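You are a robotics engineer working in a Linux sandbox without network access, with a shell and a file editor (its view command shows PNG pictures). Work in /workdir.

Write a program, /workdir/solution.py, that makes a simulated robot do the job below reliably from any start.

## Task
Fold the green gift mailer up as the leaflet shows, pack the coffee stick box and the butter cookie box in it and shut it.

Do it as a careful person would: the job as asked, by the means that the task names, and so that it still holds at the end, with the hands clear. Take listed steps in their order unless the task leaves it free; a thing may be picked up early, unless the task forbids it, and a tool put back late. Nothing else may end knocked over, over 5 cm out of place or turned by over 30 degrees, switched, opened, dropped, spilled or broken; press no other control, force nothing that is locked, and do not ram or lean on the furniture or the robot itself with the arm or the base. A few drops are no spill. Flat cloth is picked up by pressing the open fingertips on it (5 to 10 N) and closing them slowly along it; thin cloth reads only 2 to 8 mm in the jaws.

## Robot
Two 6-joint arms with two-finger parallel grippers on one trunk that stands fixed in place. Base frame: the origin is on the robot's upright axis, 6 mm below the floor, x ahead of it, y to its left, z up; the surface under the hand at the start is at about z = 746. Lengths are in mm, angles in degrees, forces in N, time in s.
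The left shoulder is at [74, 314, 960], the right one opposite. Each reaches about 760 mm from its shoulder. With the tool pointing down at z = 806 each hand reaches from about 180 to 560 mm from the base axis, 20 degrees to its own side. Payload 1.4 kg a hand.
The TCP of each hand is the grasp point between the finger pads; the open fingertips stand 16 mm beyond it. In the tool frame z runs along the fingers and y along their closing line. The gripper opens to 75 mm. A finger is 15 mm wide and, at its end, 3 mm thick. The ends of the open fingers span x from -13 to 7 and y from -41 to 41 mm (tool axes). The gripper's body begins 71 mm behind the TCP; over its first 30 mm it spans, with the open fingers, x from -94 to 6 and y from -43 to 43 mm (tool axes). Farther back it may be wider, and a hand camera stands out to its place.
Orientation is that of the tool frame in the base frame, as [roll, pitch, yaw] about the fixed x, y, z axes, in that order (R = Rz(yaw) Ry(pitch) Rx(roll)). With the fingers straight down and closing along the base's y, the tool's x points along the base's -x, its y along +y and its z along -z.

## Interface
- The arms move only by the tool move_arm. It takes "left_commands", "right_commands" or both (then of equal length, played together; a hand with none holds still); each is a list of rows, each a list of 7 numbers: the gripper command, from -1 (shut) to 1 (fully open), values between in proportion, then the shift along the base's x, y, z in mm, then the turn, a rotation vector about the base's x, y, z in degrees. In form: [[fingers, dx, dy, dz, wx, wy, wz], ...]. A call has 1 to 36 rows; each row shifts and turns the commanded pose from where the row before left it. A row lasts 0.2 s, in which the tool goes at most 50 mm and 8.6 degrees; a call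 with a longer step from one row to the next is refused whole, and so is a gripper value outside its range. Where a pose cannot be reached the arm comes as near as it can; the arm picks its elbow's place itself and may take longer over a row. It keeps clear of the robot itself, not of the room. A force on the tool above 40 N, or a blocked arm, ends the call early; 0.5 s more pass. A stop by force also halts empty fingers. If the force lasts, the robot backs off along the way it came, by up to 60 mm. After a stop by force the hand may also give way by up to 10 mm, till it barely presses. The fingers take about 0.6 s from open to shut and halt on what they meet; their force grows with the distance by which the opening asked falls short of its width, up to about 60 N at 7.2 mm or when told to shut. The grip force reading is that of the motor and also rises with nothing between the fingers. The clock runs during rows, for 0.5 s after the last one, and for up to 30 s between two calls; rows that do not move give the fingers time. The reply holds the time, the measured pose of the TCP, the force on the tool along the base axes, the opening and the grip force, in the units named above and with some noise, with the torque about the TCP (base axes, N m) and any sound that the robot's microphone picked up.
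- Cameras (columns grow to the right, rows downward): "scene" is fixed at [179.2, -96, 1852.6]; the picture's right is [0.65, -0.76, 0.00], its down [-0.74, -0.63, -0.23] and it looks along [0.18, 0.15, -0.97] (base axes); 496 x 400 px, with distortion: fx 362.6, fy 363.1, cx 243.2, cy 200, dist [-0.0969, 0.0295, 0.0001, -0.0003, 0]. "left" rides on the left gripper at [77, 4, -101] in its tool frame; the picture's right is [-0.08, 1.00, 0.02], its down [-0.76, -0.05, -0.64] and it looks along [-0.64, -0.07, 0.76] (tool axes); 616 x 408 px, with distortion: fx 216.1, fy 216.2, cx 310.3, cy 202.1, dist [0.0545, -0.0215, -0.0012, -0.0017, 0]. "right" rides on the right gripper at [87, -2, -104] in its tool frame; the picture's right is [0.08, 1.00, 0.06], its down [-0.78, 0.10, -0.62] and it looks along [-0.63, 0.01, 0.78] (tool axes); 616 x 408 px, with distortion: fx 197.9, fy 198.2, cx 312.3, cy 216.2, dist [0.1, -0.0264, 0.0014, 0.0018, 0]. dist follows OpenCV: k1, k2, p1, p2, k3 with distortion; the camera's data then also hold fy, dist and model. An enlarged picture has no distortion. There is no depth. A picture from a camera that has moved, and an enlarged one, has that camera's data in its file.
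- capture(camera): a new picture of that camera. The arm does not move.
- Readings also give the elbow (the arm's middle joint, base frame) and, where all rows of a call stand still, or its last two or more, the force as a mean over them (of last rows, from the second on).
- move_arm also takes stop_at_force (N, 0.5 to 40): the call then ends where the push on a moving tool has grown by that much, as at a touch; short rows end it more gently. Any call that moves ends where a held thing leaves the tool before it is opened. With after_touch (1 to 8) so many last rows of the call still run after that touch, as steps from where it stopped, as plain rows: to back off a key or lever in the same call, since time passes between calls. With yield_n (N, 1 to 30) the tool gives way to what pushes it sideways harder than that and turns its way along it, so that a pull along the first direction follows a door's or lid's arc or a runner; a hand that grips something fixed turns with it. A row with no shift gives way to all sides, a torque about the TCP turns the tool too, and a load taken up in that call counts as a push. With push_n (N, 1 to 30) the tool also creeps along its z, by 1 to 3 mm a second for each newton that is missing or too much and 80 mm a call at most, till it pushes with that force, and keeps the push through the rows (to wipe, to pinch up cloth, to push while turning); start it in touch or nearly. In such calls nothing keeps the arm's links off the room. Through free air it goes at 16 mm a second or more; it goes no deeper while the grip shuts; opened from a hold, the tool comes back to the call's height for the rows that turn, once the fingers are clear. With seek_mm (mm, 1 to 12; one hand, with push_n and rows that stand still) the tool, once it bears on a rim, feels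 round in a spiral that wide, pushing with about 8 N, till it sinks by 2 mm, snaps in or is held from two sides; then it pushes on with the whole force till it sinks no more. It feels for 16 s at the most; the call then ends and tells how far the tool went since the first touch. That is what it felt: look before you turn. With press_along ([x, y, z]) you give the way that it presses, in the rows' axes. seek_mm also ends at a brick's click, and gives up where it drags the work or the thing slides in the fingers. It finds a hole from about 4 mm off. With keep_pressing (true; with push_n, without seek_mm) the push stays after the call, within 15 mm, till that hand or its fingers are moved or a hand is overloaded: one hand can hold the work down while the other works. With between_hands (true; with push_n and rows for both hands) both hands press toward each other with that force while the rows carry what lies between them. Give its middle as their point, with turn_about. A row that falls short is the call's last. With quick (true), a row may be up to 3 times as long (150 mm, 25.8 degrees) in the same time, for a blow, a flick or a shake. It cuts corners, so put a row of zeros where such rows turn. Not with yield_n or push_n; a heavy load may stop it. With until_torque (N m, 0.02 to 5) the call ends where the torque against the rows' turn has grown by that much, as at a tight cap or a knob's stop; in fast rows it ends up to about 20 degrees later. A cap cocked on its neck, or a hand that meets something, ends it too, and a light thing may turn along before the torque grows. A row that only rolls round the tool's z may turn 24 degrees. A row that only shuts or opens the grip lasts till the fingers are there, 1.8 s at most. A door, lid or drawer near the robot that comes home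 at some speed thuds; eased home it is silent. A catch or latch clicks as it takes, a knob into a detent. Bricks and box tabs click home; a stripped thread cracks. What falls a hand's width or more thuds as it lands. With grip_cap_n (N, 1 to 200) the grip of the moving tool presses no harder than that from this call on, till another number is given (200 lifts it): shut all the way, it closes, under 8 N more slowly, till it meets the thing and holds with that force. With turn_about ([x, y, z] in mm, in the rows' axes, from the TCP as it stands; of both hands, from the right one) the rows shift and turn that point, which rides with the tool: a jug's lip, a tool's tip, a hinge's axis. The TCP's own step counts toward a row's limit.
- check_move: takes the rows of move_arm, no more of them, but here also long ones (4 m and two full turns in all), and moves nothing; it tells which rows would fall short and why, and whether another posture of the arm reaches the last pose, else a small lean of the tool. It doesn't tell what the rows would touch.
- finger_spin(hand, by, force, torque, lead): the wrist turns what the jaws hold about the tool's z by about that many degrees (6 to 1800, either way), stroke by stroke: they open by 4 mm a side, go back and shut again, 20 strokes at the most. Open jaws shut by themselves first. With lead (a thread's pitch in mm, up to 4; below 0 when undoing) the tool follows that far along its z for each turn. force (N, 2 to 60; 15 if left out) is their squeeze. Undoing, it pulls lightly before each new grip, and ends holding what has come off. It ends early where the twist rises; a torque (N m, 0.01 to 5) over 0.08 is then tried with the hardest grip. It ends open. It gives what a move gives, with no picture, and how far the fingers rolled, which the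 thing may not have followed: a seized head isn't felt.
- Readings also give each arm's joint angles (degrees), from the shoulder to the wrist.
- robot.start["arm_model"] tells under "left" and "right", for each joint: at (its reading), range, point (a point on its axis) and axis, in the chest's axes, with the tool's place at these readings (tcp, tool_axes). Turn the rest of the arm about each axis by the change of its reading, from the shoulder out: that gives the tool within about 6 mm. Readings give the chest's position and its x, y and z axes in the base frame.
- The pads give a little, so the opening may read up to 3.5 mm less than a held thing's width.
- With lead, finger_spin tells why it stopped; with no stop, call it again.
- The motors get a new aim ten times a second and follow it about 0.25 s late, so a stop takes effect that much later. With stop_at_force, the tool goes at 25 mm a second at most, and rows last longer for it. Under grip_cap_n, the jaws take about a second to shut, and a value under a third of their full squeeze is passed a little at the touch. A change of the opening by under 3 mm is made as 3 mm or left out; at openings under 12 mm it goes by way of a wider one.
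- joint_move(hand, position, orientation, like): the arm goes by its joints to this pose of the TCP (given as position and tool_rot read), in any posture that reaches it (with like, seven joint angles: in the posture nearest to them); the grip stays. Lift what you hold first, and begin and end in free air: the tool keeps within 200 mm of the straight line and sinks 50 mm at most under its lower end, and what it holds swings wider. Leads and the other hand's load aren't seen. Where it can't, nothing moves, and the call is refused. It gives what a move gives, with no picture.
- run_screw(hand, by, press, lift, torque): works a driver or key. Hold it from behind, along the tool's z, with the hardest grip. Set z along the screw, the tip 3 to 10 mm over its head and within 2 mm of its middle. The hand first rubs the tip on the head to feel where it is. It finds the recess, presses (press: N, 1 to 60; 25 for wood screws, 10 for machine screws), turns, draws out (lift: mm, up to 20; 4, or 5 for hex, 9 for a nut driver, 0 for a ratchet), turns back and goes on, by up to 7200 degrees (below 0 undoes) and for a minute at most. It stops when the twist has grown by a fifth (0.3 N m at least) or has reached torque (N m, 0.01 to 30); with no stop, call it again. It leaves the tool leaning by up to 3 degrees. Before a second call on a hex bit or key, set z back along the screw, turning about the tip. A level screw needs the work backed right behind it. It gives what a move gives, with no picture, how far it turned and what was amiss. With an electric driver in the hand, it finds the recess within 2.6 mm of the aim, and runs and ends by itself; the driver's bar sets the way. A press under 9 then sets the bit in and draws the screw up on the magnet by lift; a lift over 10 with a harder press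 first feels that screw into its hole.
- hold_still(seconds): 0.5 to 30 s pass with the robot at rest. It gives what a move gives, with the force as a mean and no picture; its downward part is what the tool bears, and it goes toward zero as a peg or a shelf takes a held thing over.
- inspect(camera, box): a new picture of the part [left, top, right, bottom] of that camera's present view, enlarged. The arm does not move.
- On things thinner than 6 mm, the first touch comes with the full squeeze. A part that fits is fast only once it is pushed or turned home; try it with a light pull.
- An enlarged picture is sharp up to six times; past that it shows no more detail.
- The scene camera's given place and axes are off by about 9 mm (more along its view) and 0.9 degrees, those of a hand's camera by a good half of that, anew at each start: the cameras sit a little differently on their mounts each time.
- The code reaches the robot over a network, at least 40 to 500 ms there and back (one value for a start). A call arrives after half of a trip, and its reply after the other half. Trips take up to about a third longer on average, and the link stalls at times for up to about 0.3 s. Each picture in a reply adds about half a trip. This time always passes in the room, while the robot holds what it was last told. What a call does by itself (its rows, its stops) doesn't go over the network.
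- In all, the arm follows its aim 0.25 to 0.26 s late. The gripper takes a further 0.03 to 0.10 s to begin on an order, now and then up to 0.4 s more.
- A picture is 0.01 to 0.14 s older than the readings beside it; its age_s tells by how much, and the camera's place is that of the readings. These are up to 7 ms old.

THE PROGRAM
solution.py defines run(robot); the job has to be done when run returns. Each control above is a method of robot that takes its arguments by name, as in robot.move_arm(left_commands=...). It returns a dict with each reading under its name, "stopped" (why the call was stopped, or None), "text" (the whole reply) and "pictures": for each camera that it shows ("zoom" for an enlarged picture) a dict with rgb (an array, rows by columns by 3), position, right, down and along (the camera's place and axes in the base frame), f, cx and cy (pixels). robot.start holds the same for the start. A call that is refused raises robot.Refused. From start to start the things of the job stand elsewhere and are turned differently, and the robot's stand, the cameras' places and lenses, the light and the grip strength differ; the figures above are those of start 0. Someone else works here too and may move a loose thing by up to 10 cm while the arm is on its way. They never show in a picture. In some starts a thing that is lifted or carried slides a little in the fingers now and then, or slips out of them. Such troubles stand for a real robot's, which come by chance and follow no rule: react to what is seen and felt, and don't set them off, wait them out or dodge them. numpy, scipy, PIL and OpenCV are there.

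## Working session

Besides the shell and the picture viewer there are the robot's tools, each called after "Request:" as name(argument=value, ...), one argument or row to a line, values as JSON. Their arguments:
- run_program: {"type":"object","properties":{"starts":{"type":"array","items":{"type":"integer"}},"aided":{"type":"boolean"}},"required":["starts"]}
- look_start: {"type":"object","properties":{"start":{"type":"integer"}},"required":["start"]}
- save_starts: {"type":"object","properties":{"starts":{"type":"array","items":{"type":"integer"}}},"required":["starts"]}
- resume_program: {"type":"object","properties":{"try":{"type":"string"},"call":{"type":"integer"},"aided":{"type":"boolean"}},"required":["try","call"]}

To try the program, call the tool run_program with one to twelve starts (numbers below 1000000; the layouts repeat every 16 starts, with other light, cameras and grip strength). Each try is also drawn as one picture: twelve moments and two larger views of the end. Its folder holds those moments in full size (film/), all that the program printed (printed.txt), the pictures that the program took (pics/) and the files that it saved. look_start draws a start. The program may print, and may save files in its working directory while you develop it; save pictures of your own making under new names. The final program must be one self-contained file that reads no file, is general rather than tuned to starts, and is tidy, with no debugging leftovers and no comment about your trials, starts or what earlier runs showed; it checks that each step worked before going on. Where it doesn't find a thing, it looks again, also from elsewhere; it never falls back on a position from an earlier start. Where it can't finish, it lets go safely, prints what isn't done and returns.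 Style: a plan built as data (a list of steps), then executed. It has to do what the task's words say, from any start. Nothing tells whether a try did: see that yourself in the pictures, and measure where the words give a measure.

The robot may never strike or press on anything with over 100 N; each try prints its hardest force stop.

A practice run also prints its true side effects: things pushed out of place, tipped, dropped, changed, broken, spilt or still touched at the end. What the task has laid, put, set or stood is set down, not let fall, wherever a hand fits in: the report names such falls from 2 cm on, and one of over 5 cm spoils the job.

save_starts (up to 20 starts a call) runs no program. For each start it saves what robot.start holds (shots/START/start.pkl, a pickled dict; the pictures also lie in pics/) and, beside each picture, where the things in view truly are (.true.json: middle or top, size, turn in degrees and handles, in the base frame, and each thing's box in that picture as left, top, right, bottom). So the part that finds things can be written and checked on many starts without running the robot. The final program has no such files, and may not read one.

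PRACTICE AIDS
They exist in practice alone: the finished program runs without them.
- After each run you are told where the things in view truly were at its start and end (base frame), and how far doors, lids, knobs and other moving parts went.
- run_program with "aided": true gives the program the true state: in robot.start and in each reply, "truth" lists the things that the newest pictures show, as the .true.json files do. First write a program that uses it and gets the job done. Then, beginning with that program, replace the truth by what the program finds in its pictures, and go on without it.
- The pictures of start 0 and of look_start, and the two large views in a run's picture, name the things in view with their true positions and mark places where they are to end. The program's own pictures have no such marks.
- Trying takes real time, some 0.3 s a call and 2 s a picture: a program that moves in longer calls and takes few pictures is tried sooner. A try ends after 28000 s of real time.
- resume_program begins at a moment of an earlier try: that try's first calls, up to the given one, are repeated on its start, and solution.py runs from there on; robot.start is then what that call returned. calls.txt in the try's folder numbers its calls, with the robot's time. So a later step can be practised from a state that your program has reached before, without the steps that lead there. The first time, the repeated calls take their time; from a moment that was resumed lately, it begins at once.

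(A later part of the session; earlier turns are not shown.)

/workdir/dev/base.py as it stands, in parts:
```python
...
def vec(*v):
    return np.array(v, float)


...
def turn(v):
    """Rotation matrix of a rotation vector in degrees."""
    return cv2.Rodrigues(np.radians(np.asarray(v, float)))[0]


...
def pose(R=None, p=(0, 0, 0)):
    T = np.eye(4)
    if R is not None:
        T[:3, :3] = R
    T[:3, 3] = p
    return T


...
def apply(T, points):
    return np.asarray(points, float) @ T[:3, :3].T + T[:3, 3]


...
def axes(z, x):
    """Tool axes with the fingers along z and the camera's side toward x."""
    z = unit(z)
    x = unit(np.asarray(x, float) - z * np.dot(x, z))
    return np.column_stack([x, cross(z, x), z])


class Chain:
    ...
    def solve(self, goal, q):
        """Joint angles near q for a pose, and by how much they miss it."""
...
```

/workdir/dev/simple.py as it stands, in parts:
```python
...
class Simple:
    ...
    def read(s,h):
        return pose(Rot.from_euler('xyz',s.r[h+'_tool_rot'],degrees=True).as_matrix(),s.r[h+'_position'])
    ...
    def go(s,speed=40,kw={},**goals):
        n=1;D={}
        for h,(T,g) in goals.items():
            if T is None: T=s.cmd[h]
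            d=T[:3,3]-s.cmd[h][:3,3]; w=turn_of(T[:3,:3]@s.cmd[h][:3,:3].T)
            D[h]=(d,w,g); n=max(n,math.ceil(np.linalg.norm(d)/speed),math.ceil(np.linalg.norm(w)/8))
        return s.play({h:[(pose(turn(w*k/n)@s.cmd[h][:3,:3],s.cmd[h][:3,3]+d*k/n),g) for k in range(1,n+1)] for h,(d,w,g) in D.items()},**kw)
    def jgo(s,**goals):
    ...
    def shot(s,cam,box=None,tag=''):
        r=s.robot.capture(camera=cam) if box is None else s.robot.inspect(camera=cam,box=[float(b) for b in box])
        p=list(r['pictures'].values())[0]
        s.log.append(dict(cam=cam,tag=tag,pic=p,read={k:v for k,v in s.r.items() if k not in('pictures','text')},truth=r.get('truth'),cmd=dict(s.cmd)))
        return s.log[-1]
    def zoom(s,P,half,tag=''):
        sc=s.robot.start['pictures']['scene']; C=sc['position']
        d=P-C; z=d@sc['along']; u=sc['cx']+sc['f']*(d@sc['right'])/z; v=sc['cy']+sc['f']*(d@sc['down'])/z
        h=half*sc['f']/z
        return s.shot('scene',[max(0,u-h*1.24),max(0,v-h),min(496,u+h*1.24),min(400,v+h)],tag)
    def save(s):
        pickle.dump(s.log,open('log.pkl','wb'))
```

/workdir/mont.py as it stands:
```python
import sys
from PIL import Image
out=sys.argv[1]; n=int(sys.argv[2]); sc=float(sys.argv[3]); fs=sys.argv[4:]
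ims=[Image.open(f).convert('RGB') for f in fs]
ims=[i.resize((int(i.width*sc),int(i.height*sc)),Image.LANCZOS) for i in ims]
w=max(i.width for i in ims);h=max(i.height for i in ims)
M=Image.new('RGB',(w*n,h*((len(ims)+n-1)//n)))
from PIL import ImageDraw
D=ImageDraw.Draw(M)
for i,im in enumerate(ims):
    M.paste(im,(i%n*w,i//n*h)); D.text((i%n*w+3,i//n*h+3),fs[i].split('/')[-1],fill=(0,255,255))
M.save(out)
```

Request:
run_program(
  starts=[15],
)

```text
start 15: the program ran to its end; ended at 27 s after 34 calls; force stops 0; side effects: none; picture: runs/005_start15/film.png
truly, at the start (base frame, mm): green gift mailer middle [372.0, 36.0, 750.0], turned -97.0 degrees; coffee stick box middle [484.0, 309.0, 758.0], turned -63.0 degrees; green gift mailer inside top [376.0, 35.0, 752.0], turned -97.0 degrees; butter cookie box middle [377.0, -385.0, 758.0], turned -45.0 degrees; green gift mailer right wall top middle [353.0, -118.0, 750.0], turned to 0.0 degrees (shut 90.0, open 0.0); green gift mailer right outer wall middle [357.0, -83.0, 750.0], turned to -0.0 degrees (shut 90.0, open 0.0); green gift mailer right front ear middle [275.0, -62.0, 750.0], turned to -0.0 degrees (shut 90.0, open 0.0); green gift mailer right inner wall middle [349.0, -152.0, 750.0], turned to 0.0 degrees (shut 90.0, open 0.0); green gift mailer right back ear middle [442.0, -83.0, 750.0], turned to 0.0 degrees (shut 90.0, open 0.0); green gift mailer front wall middle [287.0, 46.0, 750.0], turned to 0.0 degrees (shut 90.0, open 0.0); green gift mailer back wall middle [457.0, 25.0, 750.0], turned to -0.0 degrees (shut 90.0, open 0.0); green gift mailer right lid wing middle [528.0, -84.0, 750.0], turned to 0.0 degrees (shut 90.0, open 0.0); green gift mailer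 left front ear middle [302.0, 154.0, 750.0], turned to -0.0 degrees (shut 90.0, open 0.0); green gift mailer lid middle [540.0, 15.0, 750.0], turned to -0.0 degrees (shut 90.0, open 0.0); green gift mailer left outer wall middle [386.0, 155.0, 750.0], turned to -0.0 degrees (shut 90.0, open 0.0); green gift mailer left inner wall middle [395.0, 223.0, 750.0], turned to 0.0 degrees (shut 90.0, open 0.0)
truly, at the end (base frame, mm): green gift mailer middle [372.0, 36.0, 750.0], turned -97.0 degrees; coffee stick box middle [484.0, 309.0, 758.0], turned -63.0 degrees; green gift mailer inside top [376.0, 35.0, 752.0], turned -97.0 degrees; butter cookie box middle [377.0, -385.0, 758.0], turned -45.0 degrees; red station plug middle [383.0, -509.0, 754.0], turned 80.0 degrees; yellow station plug middle [377.0, -543.0, 754.0], turned 80.0 degrees; purple station plug middle [370.0, -578.0, 754.0], turned 80.0 degrees; green gift mailer left inner wall middle [395.0, 223.0, 750.0], turned to 0.0 degrees (shut 90.0, open 0.0); green station plug middle [542.0, 410.0, 755.0], turned -99.0 degrees; green gift mailer left wall top middle [391.0, 189.0, 750.0], turned to 0.0 degrees (shut 90.0, open 0.0); green gift mailer left front ear middle [302.0, 154.0, 750.0], turned to -0.0 degrees (shut 90.0, open 0.0); green gift mailer left outer wall middle [386.0, 155.0, 750.0], turned to -0.0 degrees (shut 90.0, open 0.0); blue station plug middle [608.0, 444.0, 755.0], turned -134.0 degrees; green gift mailer left back ear middle [469.0, 133.0, 750.0], turned to 0.0 degrees (shut 90.0, open 0.0); green gift mailer right inner wall middle [349.0, -152.0, 750.0], turned to 0.0 degrees (shut 90.0, open 0.0)
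truly, parts that move: green gift mailer right wall top turns from 90 (shut) to 0 (open) degrees: 0 at the start, 0 to 0 on the way, 0 at the end; green gift mailer right outer wall turns from 90 (shut) to 0 (open) degrees: -0 at the start, -0 to -0 on the way, -0 at the end; green gift mailer right front ear turns from 90 (shut) to 0 (open) degrees: -0 at the start, -0 to -0 on the way, -0 at the end; green gift mailer right inner wall turns from 90 (shut) to 0 (open) degrees: 0 at the start, 0 to 0 on the way, 0 at the end; green gift mailer right back ear turns from 90 (shut) to 0 (open) degrees: 0 at the start, 0 to 0 on the way, 0 at the end; green gift mailer front wall turns from 90 (shut) to 0 (open) degrees: 0 at the start, 0 to 0 on the way, 0 at the end; green gift mailer back wall turns from 90 (shut) to 0 (open) degrees: -0 at the start, -0 to -0 on the way, -0 at the end; green gift mailer right lid wing turns from 90 (shut) to 0 (open) degrees: 0 at the start, 0 to 0 on the way, 0 at the end
```

```bash
cd /workdir; d=$(ls -d runs/* | tail -1); grep -v "^left\|^chest" $d/out.txt; python3 mont.py pics/m.png 4 1 $d/pics/*zoom.png
```

```text
NOTE None {'right hand out of reach, approached as far as the arm can': 'row 4 (row 4: joint 4 at its end (1 is at the shoulder); short by 11.0 mm and 0.0 degrees)'}
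time: 25.8
right_position: [249.5, -480.1, 1033.3]
right_tool_rot: [-179.6, 0.1, 179.7]
right_contact_force: [-2.0, 1.0, -2.3]
right_ft_torque: [-0.03, -0.01, -0.01]
right_opening: 74.9
right_gripper_force: 0.0
right_joint angles: [-37.5, 5.8, 0.0, 86.3, 87.6, 90.3, -37.3]
right_elbow: [97.1, -328.0, 1223.0]
right hand out of reach, approached as far as the arm can: row 4 (row 4: joint 4 at its end (1 is at the shoulder); short by 11.0 mm and 0.0 degrees)
right joints allow a turn about the tool's z of: [170.0, -80.0]
[[  -1.     0.     0.   249.1]
 [   0.     1.    -0.  -480.8]
 [  -0.    -0.    -1.  1033.4]
 [   0.     0.     0.     1. ]]
```

View /workdir/pics/m.png

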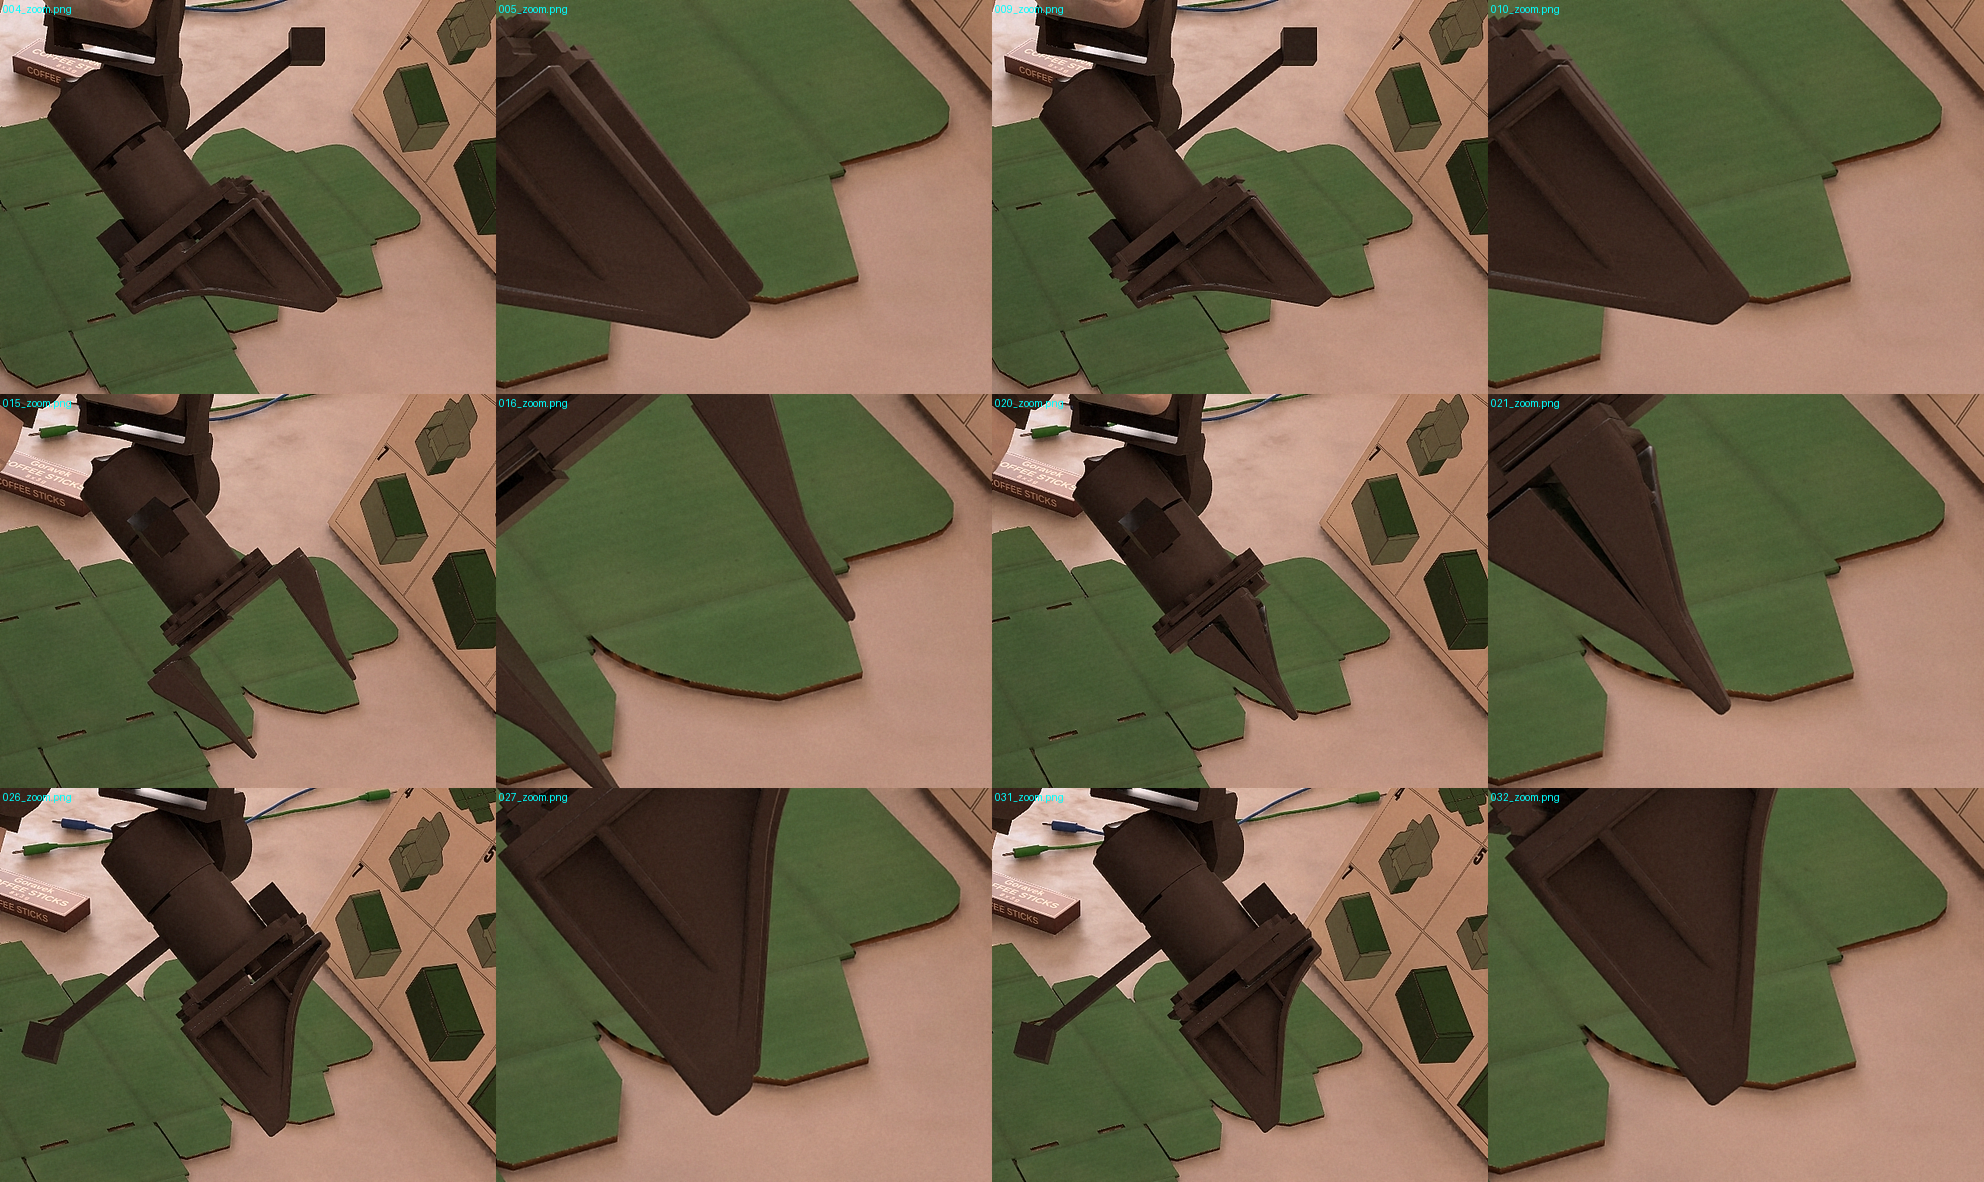

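```bash
cd /workdir; cat > /tmp/t.py <<'E'
exec(open('/workdir/dev/base.py').read())
import pickle
L=[e for e in pickle.load(open('runs/005_start15/log.pkl','rb')) if 'all' in e['tag']]
outs=[]
for e in (L[1],L[2],L[3]):
    r=e['read'];T=pose(Rot.from_euler('xyz',r['right_tool_rot'],degrees=True).as_matrix(),r['right_position']);p=e['pic']
    s=4
    a0,a1=(-110,110) if 'y' in e['tag'] else (-70,70)
    a,z=np.meshgrid(np.arange(a0,a1,1/s),np.arange(-190,30,1/s))
    P=np.stack([a,0*a,z],-1) if 'y' in e['tag'] else np.stack([0*a,a,z],-1)
    d=apply(T,P)-p['position'];w=d@p['along']
    im=cv2.remap(p['rgb'],(p['cx']+p['f']*(d@p['right'])/w).astype('f'),(p['cy']+p['f']*(d@p['down'])/w).astype('f'),cv2.INTER_CUBIC)
    im=(255*(im/255)**0.6).astype('uint8')
    g=im.copy()
    for v in range(a0,a1,10):
        cv2.line(g,((v-a0)*s,0),((v-a0)*s,2000),(255,255,0) if v%50==0 else (0,200,255),1)
    for v in range(-190,30,10):
        cv2.line(g,(0,(v+190)*s),(2000,(v+190)*s),(255,255,0) if v%50==0 else (0,200,255),1)
    im=cv2.addWeighted(im,.7,g,.3,0)
    for v in range(-100,101,50): cv2.putText(im,str(v),((v-a0)*s,12),0,.45,(255,255,0))
    for v in range(-150,1,50): cv2.putText(im,str(v),(0,(v+190)*s),0,.45,(255,255,0))
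    outs.append(im)
cv2.imwrite('pics/m.png',np.hstack(outs)[...,::-1])
E
python3 /tmp/t.py
```

```text
(no output)
```

View /workdir/pics/m.png

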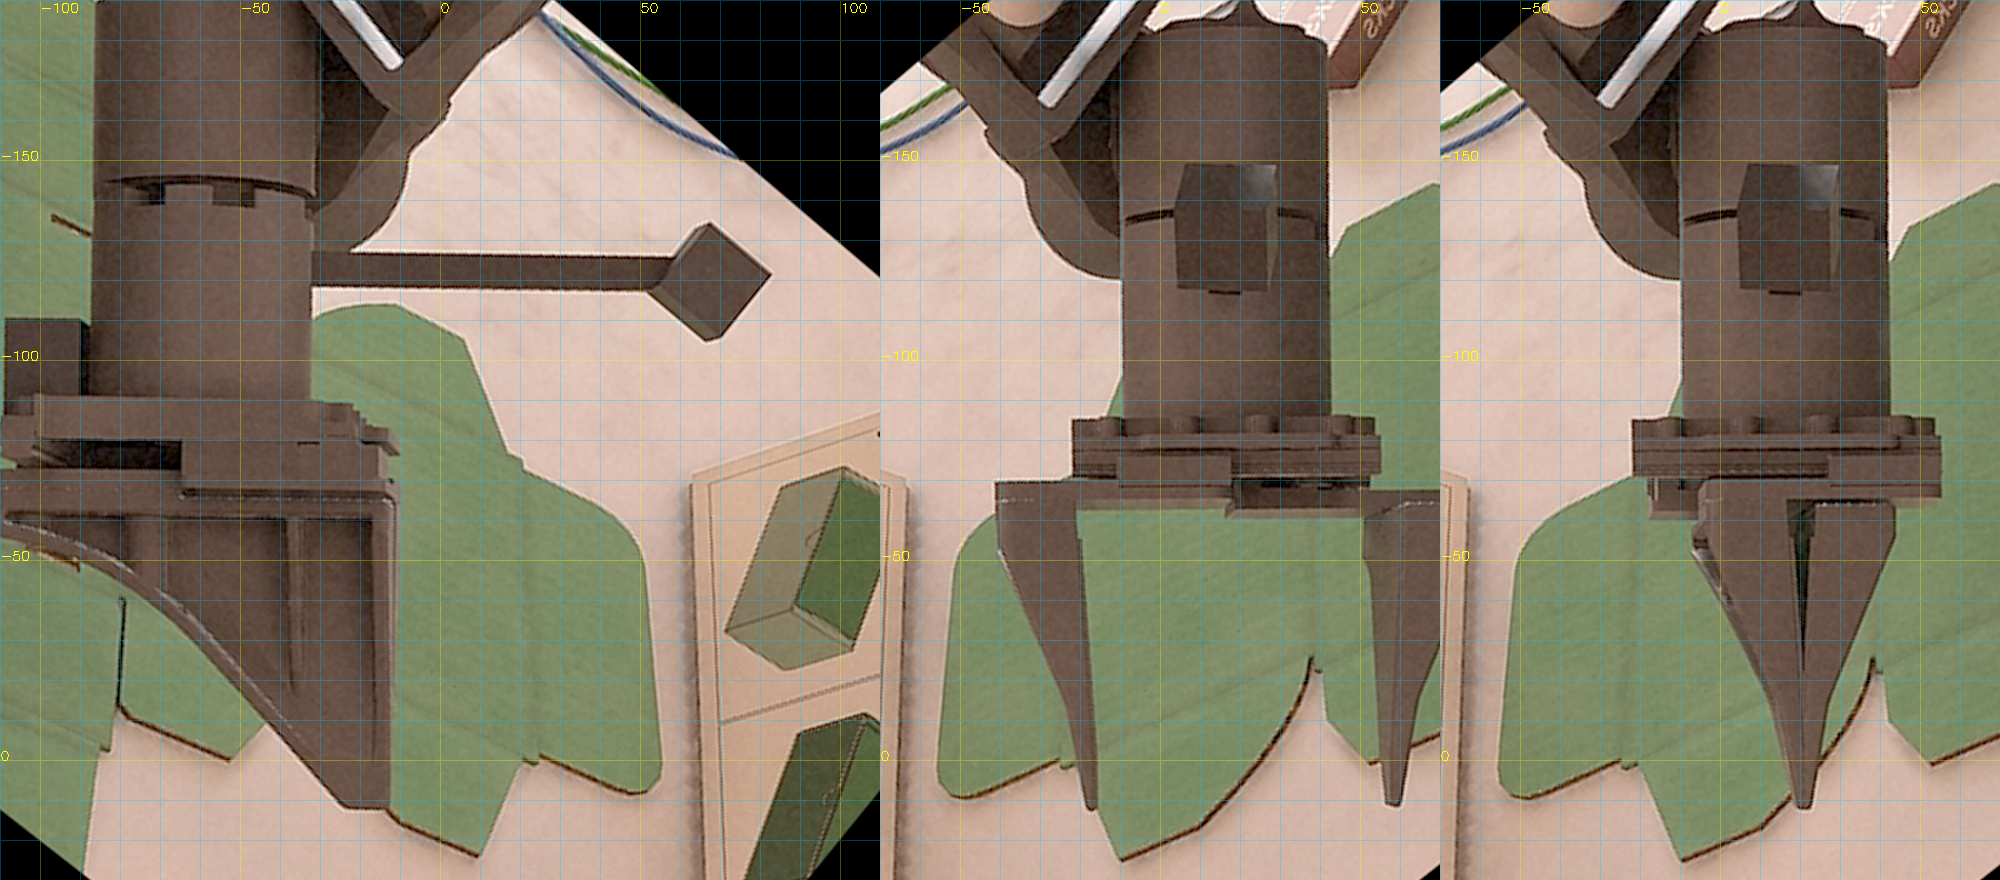

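```bash
cd /workdir
cat > /tmp/t.py <<'E'
import json,numpy as np,collections
np.set_printoptions(precision=1,suppress=True)
A=collections.defaultdict(list)
for s in range(16):
    T={}
    for c in ['scene','left','right']:
        for t in json.load(open(f'/workdir/shots/{s}/pics/000_{c}.true.json'))['things']: T[t['name'].replace('green gift mailer','').strip()]=t
    c=np.array(T['']['centre']);y=np.radians(T['']['yaw']+90)
    R=np.array([[np.cos(y),np.sin(y),0],[-np.sin(y),np.cos(y),0],[0,0,1]])
    for n,t in T.items():
        if 'pivot' in t:
            m=np.array([1,-1 if 'right' in n else 1,1]);n=n.replace('right ','').replace('left ','')
            A[n].append(np.r_[R@(t['pivot']-c)*m,R@(t['centre']-c)*m,R@(t.get('handles',[c])[0]-c)*m])
for n,a in A.items(): print(n,len(a),np.mean(a,0),np.std(a,0)[:2])
E
python3 /tmp/t.py
cat > dev/e2.py <<'E'
def run(robot):
    S=Simple(robot)
    t=[t for t in robot.start['truth'] if t['name']=='green gift mailer'][0]
    B=pose(turn([0,0,t['yaw']+90]),vec(*t['centre'])-[0,0,1.5])
    S.zoom(apply(B,[80,0,0]),280,'all')
    for x,y in [(-50,70),(-50,-70),(0,160),(0,-160),(80,80),(80,-80),(200,70),(200,-70)]:
        S.zoom(apply(B,[x,y,0]),95,'tile')
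    rng=np.random.default_rng(0)
    for h,sg in (('left',1),('right',-1)):
        home=S.cmd[h]; k=0
        while k<16:
            R=turn([rng.uniform(-45,45),rng.uniform(-40,20),0])@turn([0,0,rng.uniform(-130,130)])@axes(-Z,-X)
            T=pose(R,apply(B,[rng.uniform(-90,120),sg*rng.uniform(0,150),rng.uniform(70,150)]))
            q,m=S.ch[h].solve(T,vec(0,30,100,45,90,0))
            if m>1 or (q<S.ch[h].low+6).any() or (q>S.ch[h].high-6).any() or q[2]<40: continue
            k+=1
            S.jgo(**{h:(pose(None,[0,0,40])@T,[1,-1,0][k%3])}); S.go(**{h:(T,None)}); S.go(**{h:(T,None)})
            S.shot(h,tag='cal')
        S.jgo(**{h:(home,1)})
    S.save()
E
cat dev/base.py dev/simple.py dev/e2.py > solution.py
```

```text
inner wall 23 [  0.2 158.1   0.    0.3 189.1   0.    0.2 212.3   0. ] [0.8 0.3]
wall top 20 [  0.3 151.2   0.    0.3 154.8   0.    0.    0.    0. ] [0.9 0.4]
outer wall 25 [  0.1  88.2   0.    0.1 120.    0.    0.    0.    0. ] [0.6 0.4]
front ear 28 [-86.1  85.    0.  -84.  108.7   0.  -80.  126.9   0. ] [0.5 0.5]
back ear 18 [ 86.4  84.7   0.   84.3 108.6   0.   80.5 126.6   0. ] [0.6 0.6]
front wall 12 [-53.9  -0.    0.  -85.2  -0.    0.    0.    0.    0. ] [0.4 0.4]
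back wall 12 [53.9  0.   0.  85.7  0.2  0.   0.   0.   0. ] [0.4 0.4]
lid wing 9 [168.   76.4   0.  169.9  99.5   0.  180.5 122.4   0. ] [0.5 0.8]
lid 6 [117.    0.2   0.  169.6   0.5   0.    0.    0.    0. ] [0.2 0.9]
tuck flap 1 [221.4   0.3   0.  249.6   0.8   0.  270.1   0.5   0. ] [0. 0.]
```

Request:
run_program(
  starts=[14],
  aided=true,
)

```text
start 14: the program ran to its end; ended at 171 s after 139 calls; force stops 0; side effects: none; picture: runs/006_start14/film.png
truly, at the start (base frame, mm): green gift mailer middle [403.0, 41.0, 750.0], turned -70.0 degrees; coffee stick box middle [471.0, 357.0, 758.0], turned -102.0 degrees; green gift mailer inside top [407.0, 42.0, 752.0], turned -70.0 degrees; butter cookie box middle [540.0, -222.0, 758.0], turned -85.0 degrees; green station plug middle [504.0, 525.0, 755.0], turned -85.0 degrees; blue station plug middle [507.0, 571.0, 754.0], turned -125.0 degrees; green gift mailer left inner wall middle [337.0, 218.0, 750.0], turned to 0.0 degrees (shut 90.0, open 0.0); red station plug middle [576.0, -405.0, 754.0], turned 94.0 degrees; yellow station plug middle [579.0, -439.0, 754.0], turned 94.0 degrees; purple station plug middle [581.0, -474.0, 754.0], turned 94.0 degrees; green gift mailer left wall top middle [349.0, 186.0, 750.0], turned to 0.0 degrees (shut 90.0, open 0.0); green gift mailer left outer wall middle [361.0, 153.0, 750.0], turned to -0.0 degrees (shut 90.0, open 0.0); green gift mailer right inner wall middle [469.0, -137.0, 750.0], turned to 0.0 degrees (shut 90.0, open 0.0); green gift mailer right front ear middle [362.0, -91.0, 750.0], turned to -0.0 degrees (shut 90.0, open 0.0); green gift mailer left back ear middle [444.0, 172.0, 750.0], turned to 0.0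 degrees (shut 90.0, open 0.0); green gift mailer left front ear middle [286.0, 113.0, 750.0], turned to -0.0 degrees (shut 90.0, open 0.0)
truly, at the end (base frame, mm): green gift mailer middle [403.0, 41.0, 750.0], turned -70.0 degrees; coffee stick box middle [471.0, 357.0, 758.0], turned -102.0 degrees; green gift mailer inside top [407.0, 42.0, 752.0], turned -70.0 degrees; butter cookie box middle [540.0, -222.0, 758.0], turned -85.0 degrees; green station plug middle [504.0, 525.0, 755.0], turned -85.0 degrees; blue station plug middle [507.0, 571.0, 754.0], turned -125.0 degrees; green gift mailer left inner wall middle [337.0, 218.0, 750.0], turned to 0.0 degrees (shut 90.0, open 0.0); red station plug middle [576.0, -405.0, 754.0], turned 94.0 degrees; yellow station plug middle [579.0, -439.0, 754.0], turned 94.0 degrees; purple station plug middle [581.0, -474.0, 754.0], turned 94.0 degrees; green gift mailer left wall top middle [349.0, 186.0, 750.0], turned to 0.0 degrees (shut 90.0, open 0.0); green gift mailer left outer wall middle [361.0, 153.0, 750.0], turned to -0.0 degrees (shut 90.0, open 0.0); green gift mailer right inner wall middle [469.0, -137.0, 750.0], turned to 0.0 degrees (shut 90.0, open 0.0); green gift mailer right front ear middle [362.0, -91.0, 750.0], turned to -0.0 degrees (shut 90.0, open 0.0); green gift mailer left back ear middle [444.0, 172.0, 750.0], turned to 0.0 degrees (shut 90.0, open 0.0); green gift mailer left front ear middle [286.0, 113.0, 750.0], turned to -0.0 degrees (shut 90.0, open 0.0)
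truly, parts that move: green gift mailer left inner wall turns from 90 (shut) to 0 (open) degrees: 0 at the start, 0 to 0 on the way, 0 at the end; green gift mailer left wall top turns from 90 (shut) to 0 (open) degrees: 0 at the start, 0 to 0 on the way, 0 at the end; green gift mailer left outer wall turns from 90 (shut) to 0 (open) degrees: -0 at the start, -0 to -0 on the way, -0 at the end; green gift mailer right inner wall turns from 90 (shut) to 0 (open) degrees: 0 at the start, 0 to 0 on the way, 0 at the end; green gift mailer right front ear turns from 90 (shut) to 0 (open) degrees: -0 at the start, -0 to -0 on the way, -0 at the end; green gift mailer left back ear turns from 90 (shut) to 0 (open) degrees: 0 at the start, 0 to 0 on the way, 0 at the end; green gift mailer left front ear turns from 90 (shut) to 0 (open) degrees: -0 at the start, -0 to -0 on the way, -0 at the end; green gift mailer front wall turns from 90 (shut) to 0 (open) degrees: 0 at the start, 0 to 0 on the way, 0 at the end
```

```bash
cd /workdir; d=$(ls -d runs/* | tail -1); cat $d/out.txt; python3 mont.py pics/m.png 4 0.8 $(ls $d/pics/*left.png | sed -n 2,9p) $(ls $d/pics/*right.png | sed -n 2,9p)
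```

```text
MISS left 12.458782601249721 [21.3 42.2 61.6 88.  78.8 19.9]
MISS left 30.050454623423846 [17.4 63.1 24.4 88.  81.4 72.3]
MISS right 19.076557812616315 [ 17.   58.8  33.6  88.   65.7 109.9]
```

View /workdir/pics/m.png

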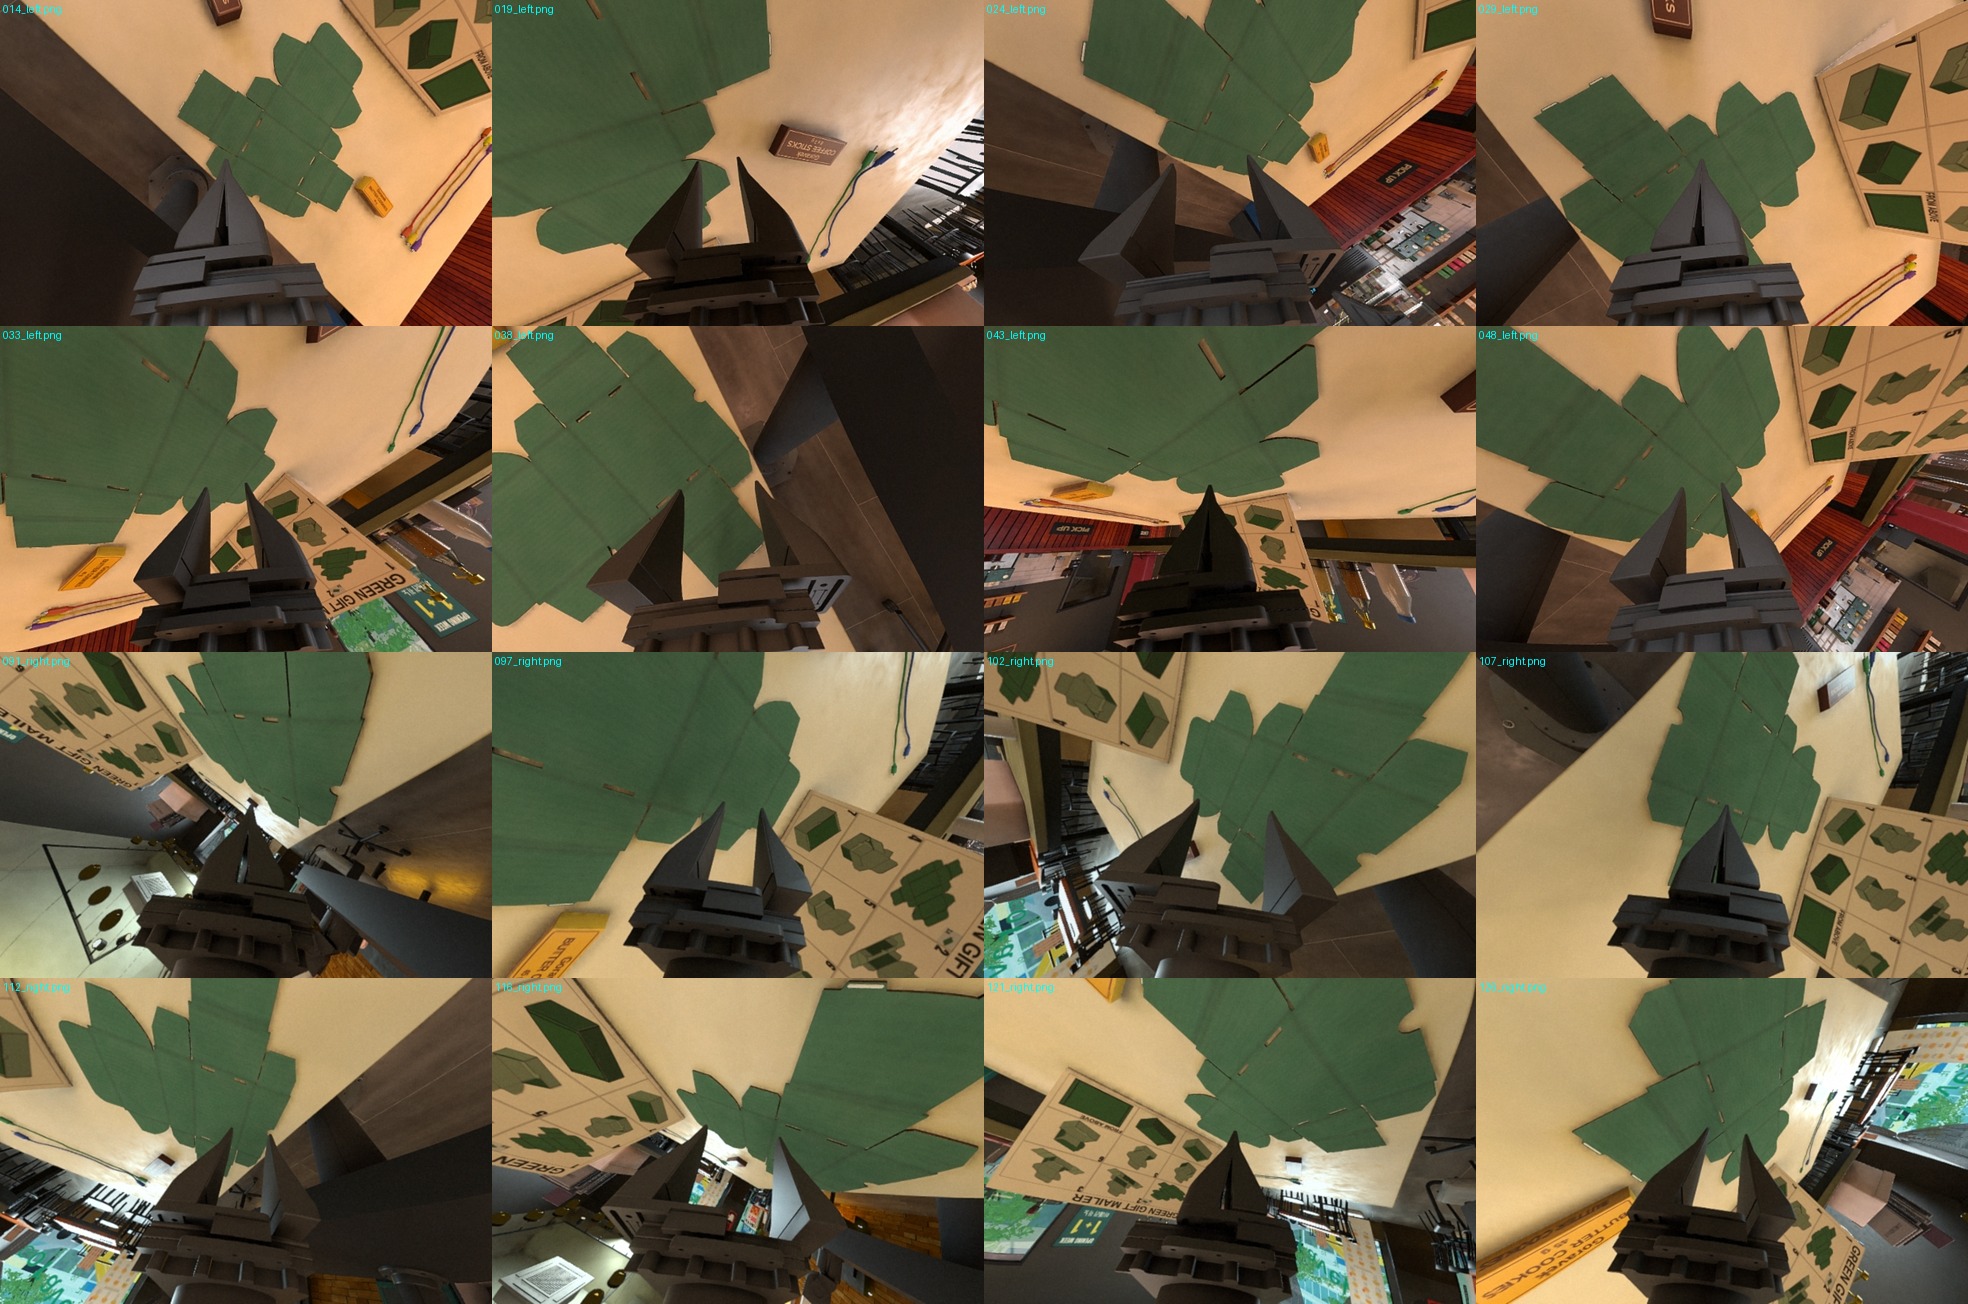

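```bash
cd /workdir; cat > /tmp/t.py <<'E'
exec(open('/workdir/dev/base.py').read())
import pickle
L=[e for e in pickle.load(open('runs/006_start14/log.pkl','rb')) if e['cam']=='scene']
B=pose(turn([0,0,20]),[403,41,751.5])
s=4
def rect(B,H=np.eye(3)):
    y,x=np.meshgrid(np.arange(240,-240,-1/s),np.arange(300,-140,-1/s))
    Q=np.stack([x,y,1+0*x],-1)@H.T; Q=Q/Q[...,2:]; Q[...,2]=0
    P=apply(B,Q);out=None
    for e in L:
        p=e['pic'];d=P-p['position'];w=d@p['along']
        u=(p['cx']+p['f']*(d@p['right'])/w).astype('f');v=(p['cy']+p['f']*(d@p['down'])/w).astype('f')
        im=cv2.remap(p['rgb'],u,v,cv2.INTER_CUBIC)
        if out is None: out=im
        m=(u>2)&(v>2)&(u<p['rgb'].shape[1]-3)&(v<p['rgb'].shape[0]-3); out[m]=im[m]
    return out
im=rect(B)
cv2.imwrite('pics/m.png',im[...,::-1])
E
python3 /tmp/t.py
```

```text
(no output)
```

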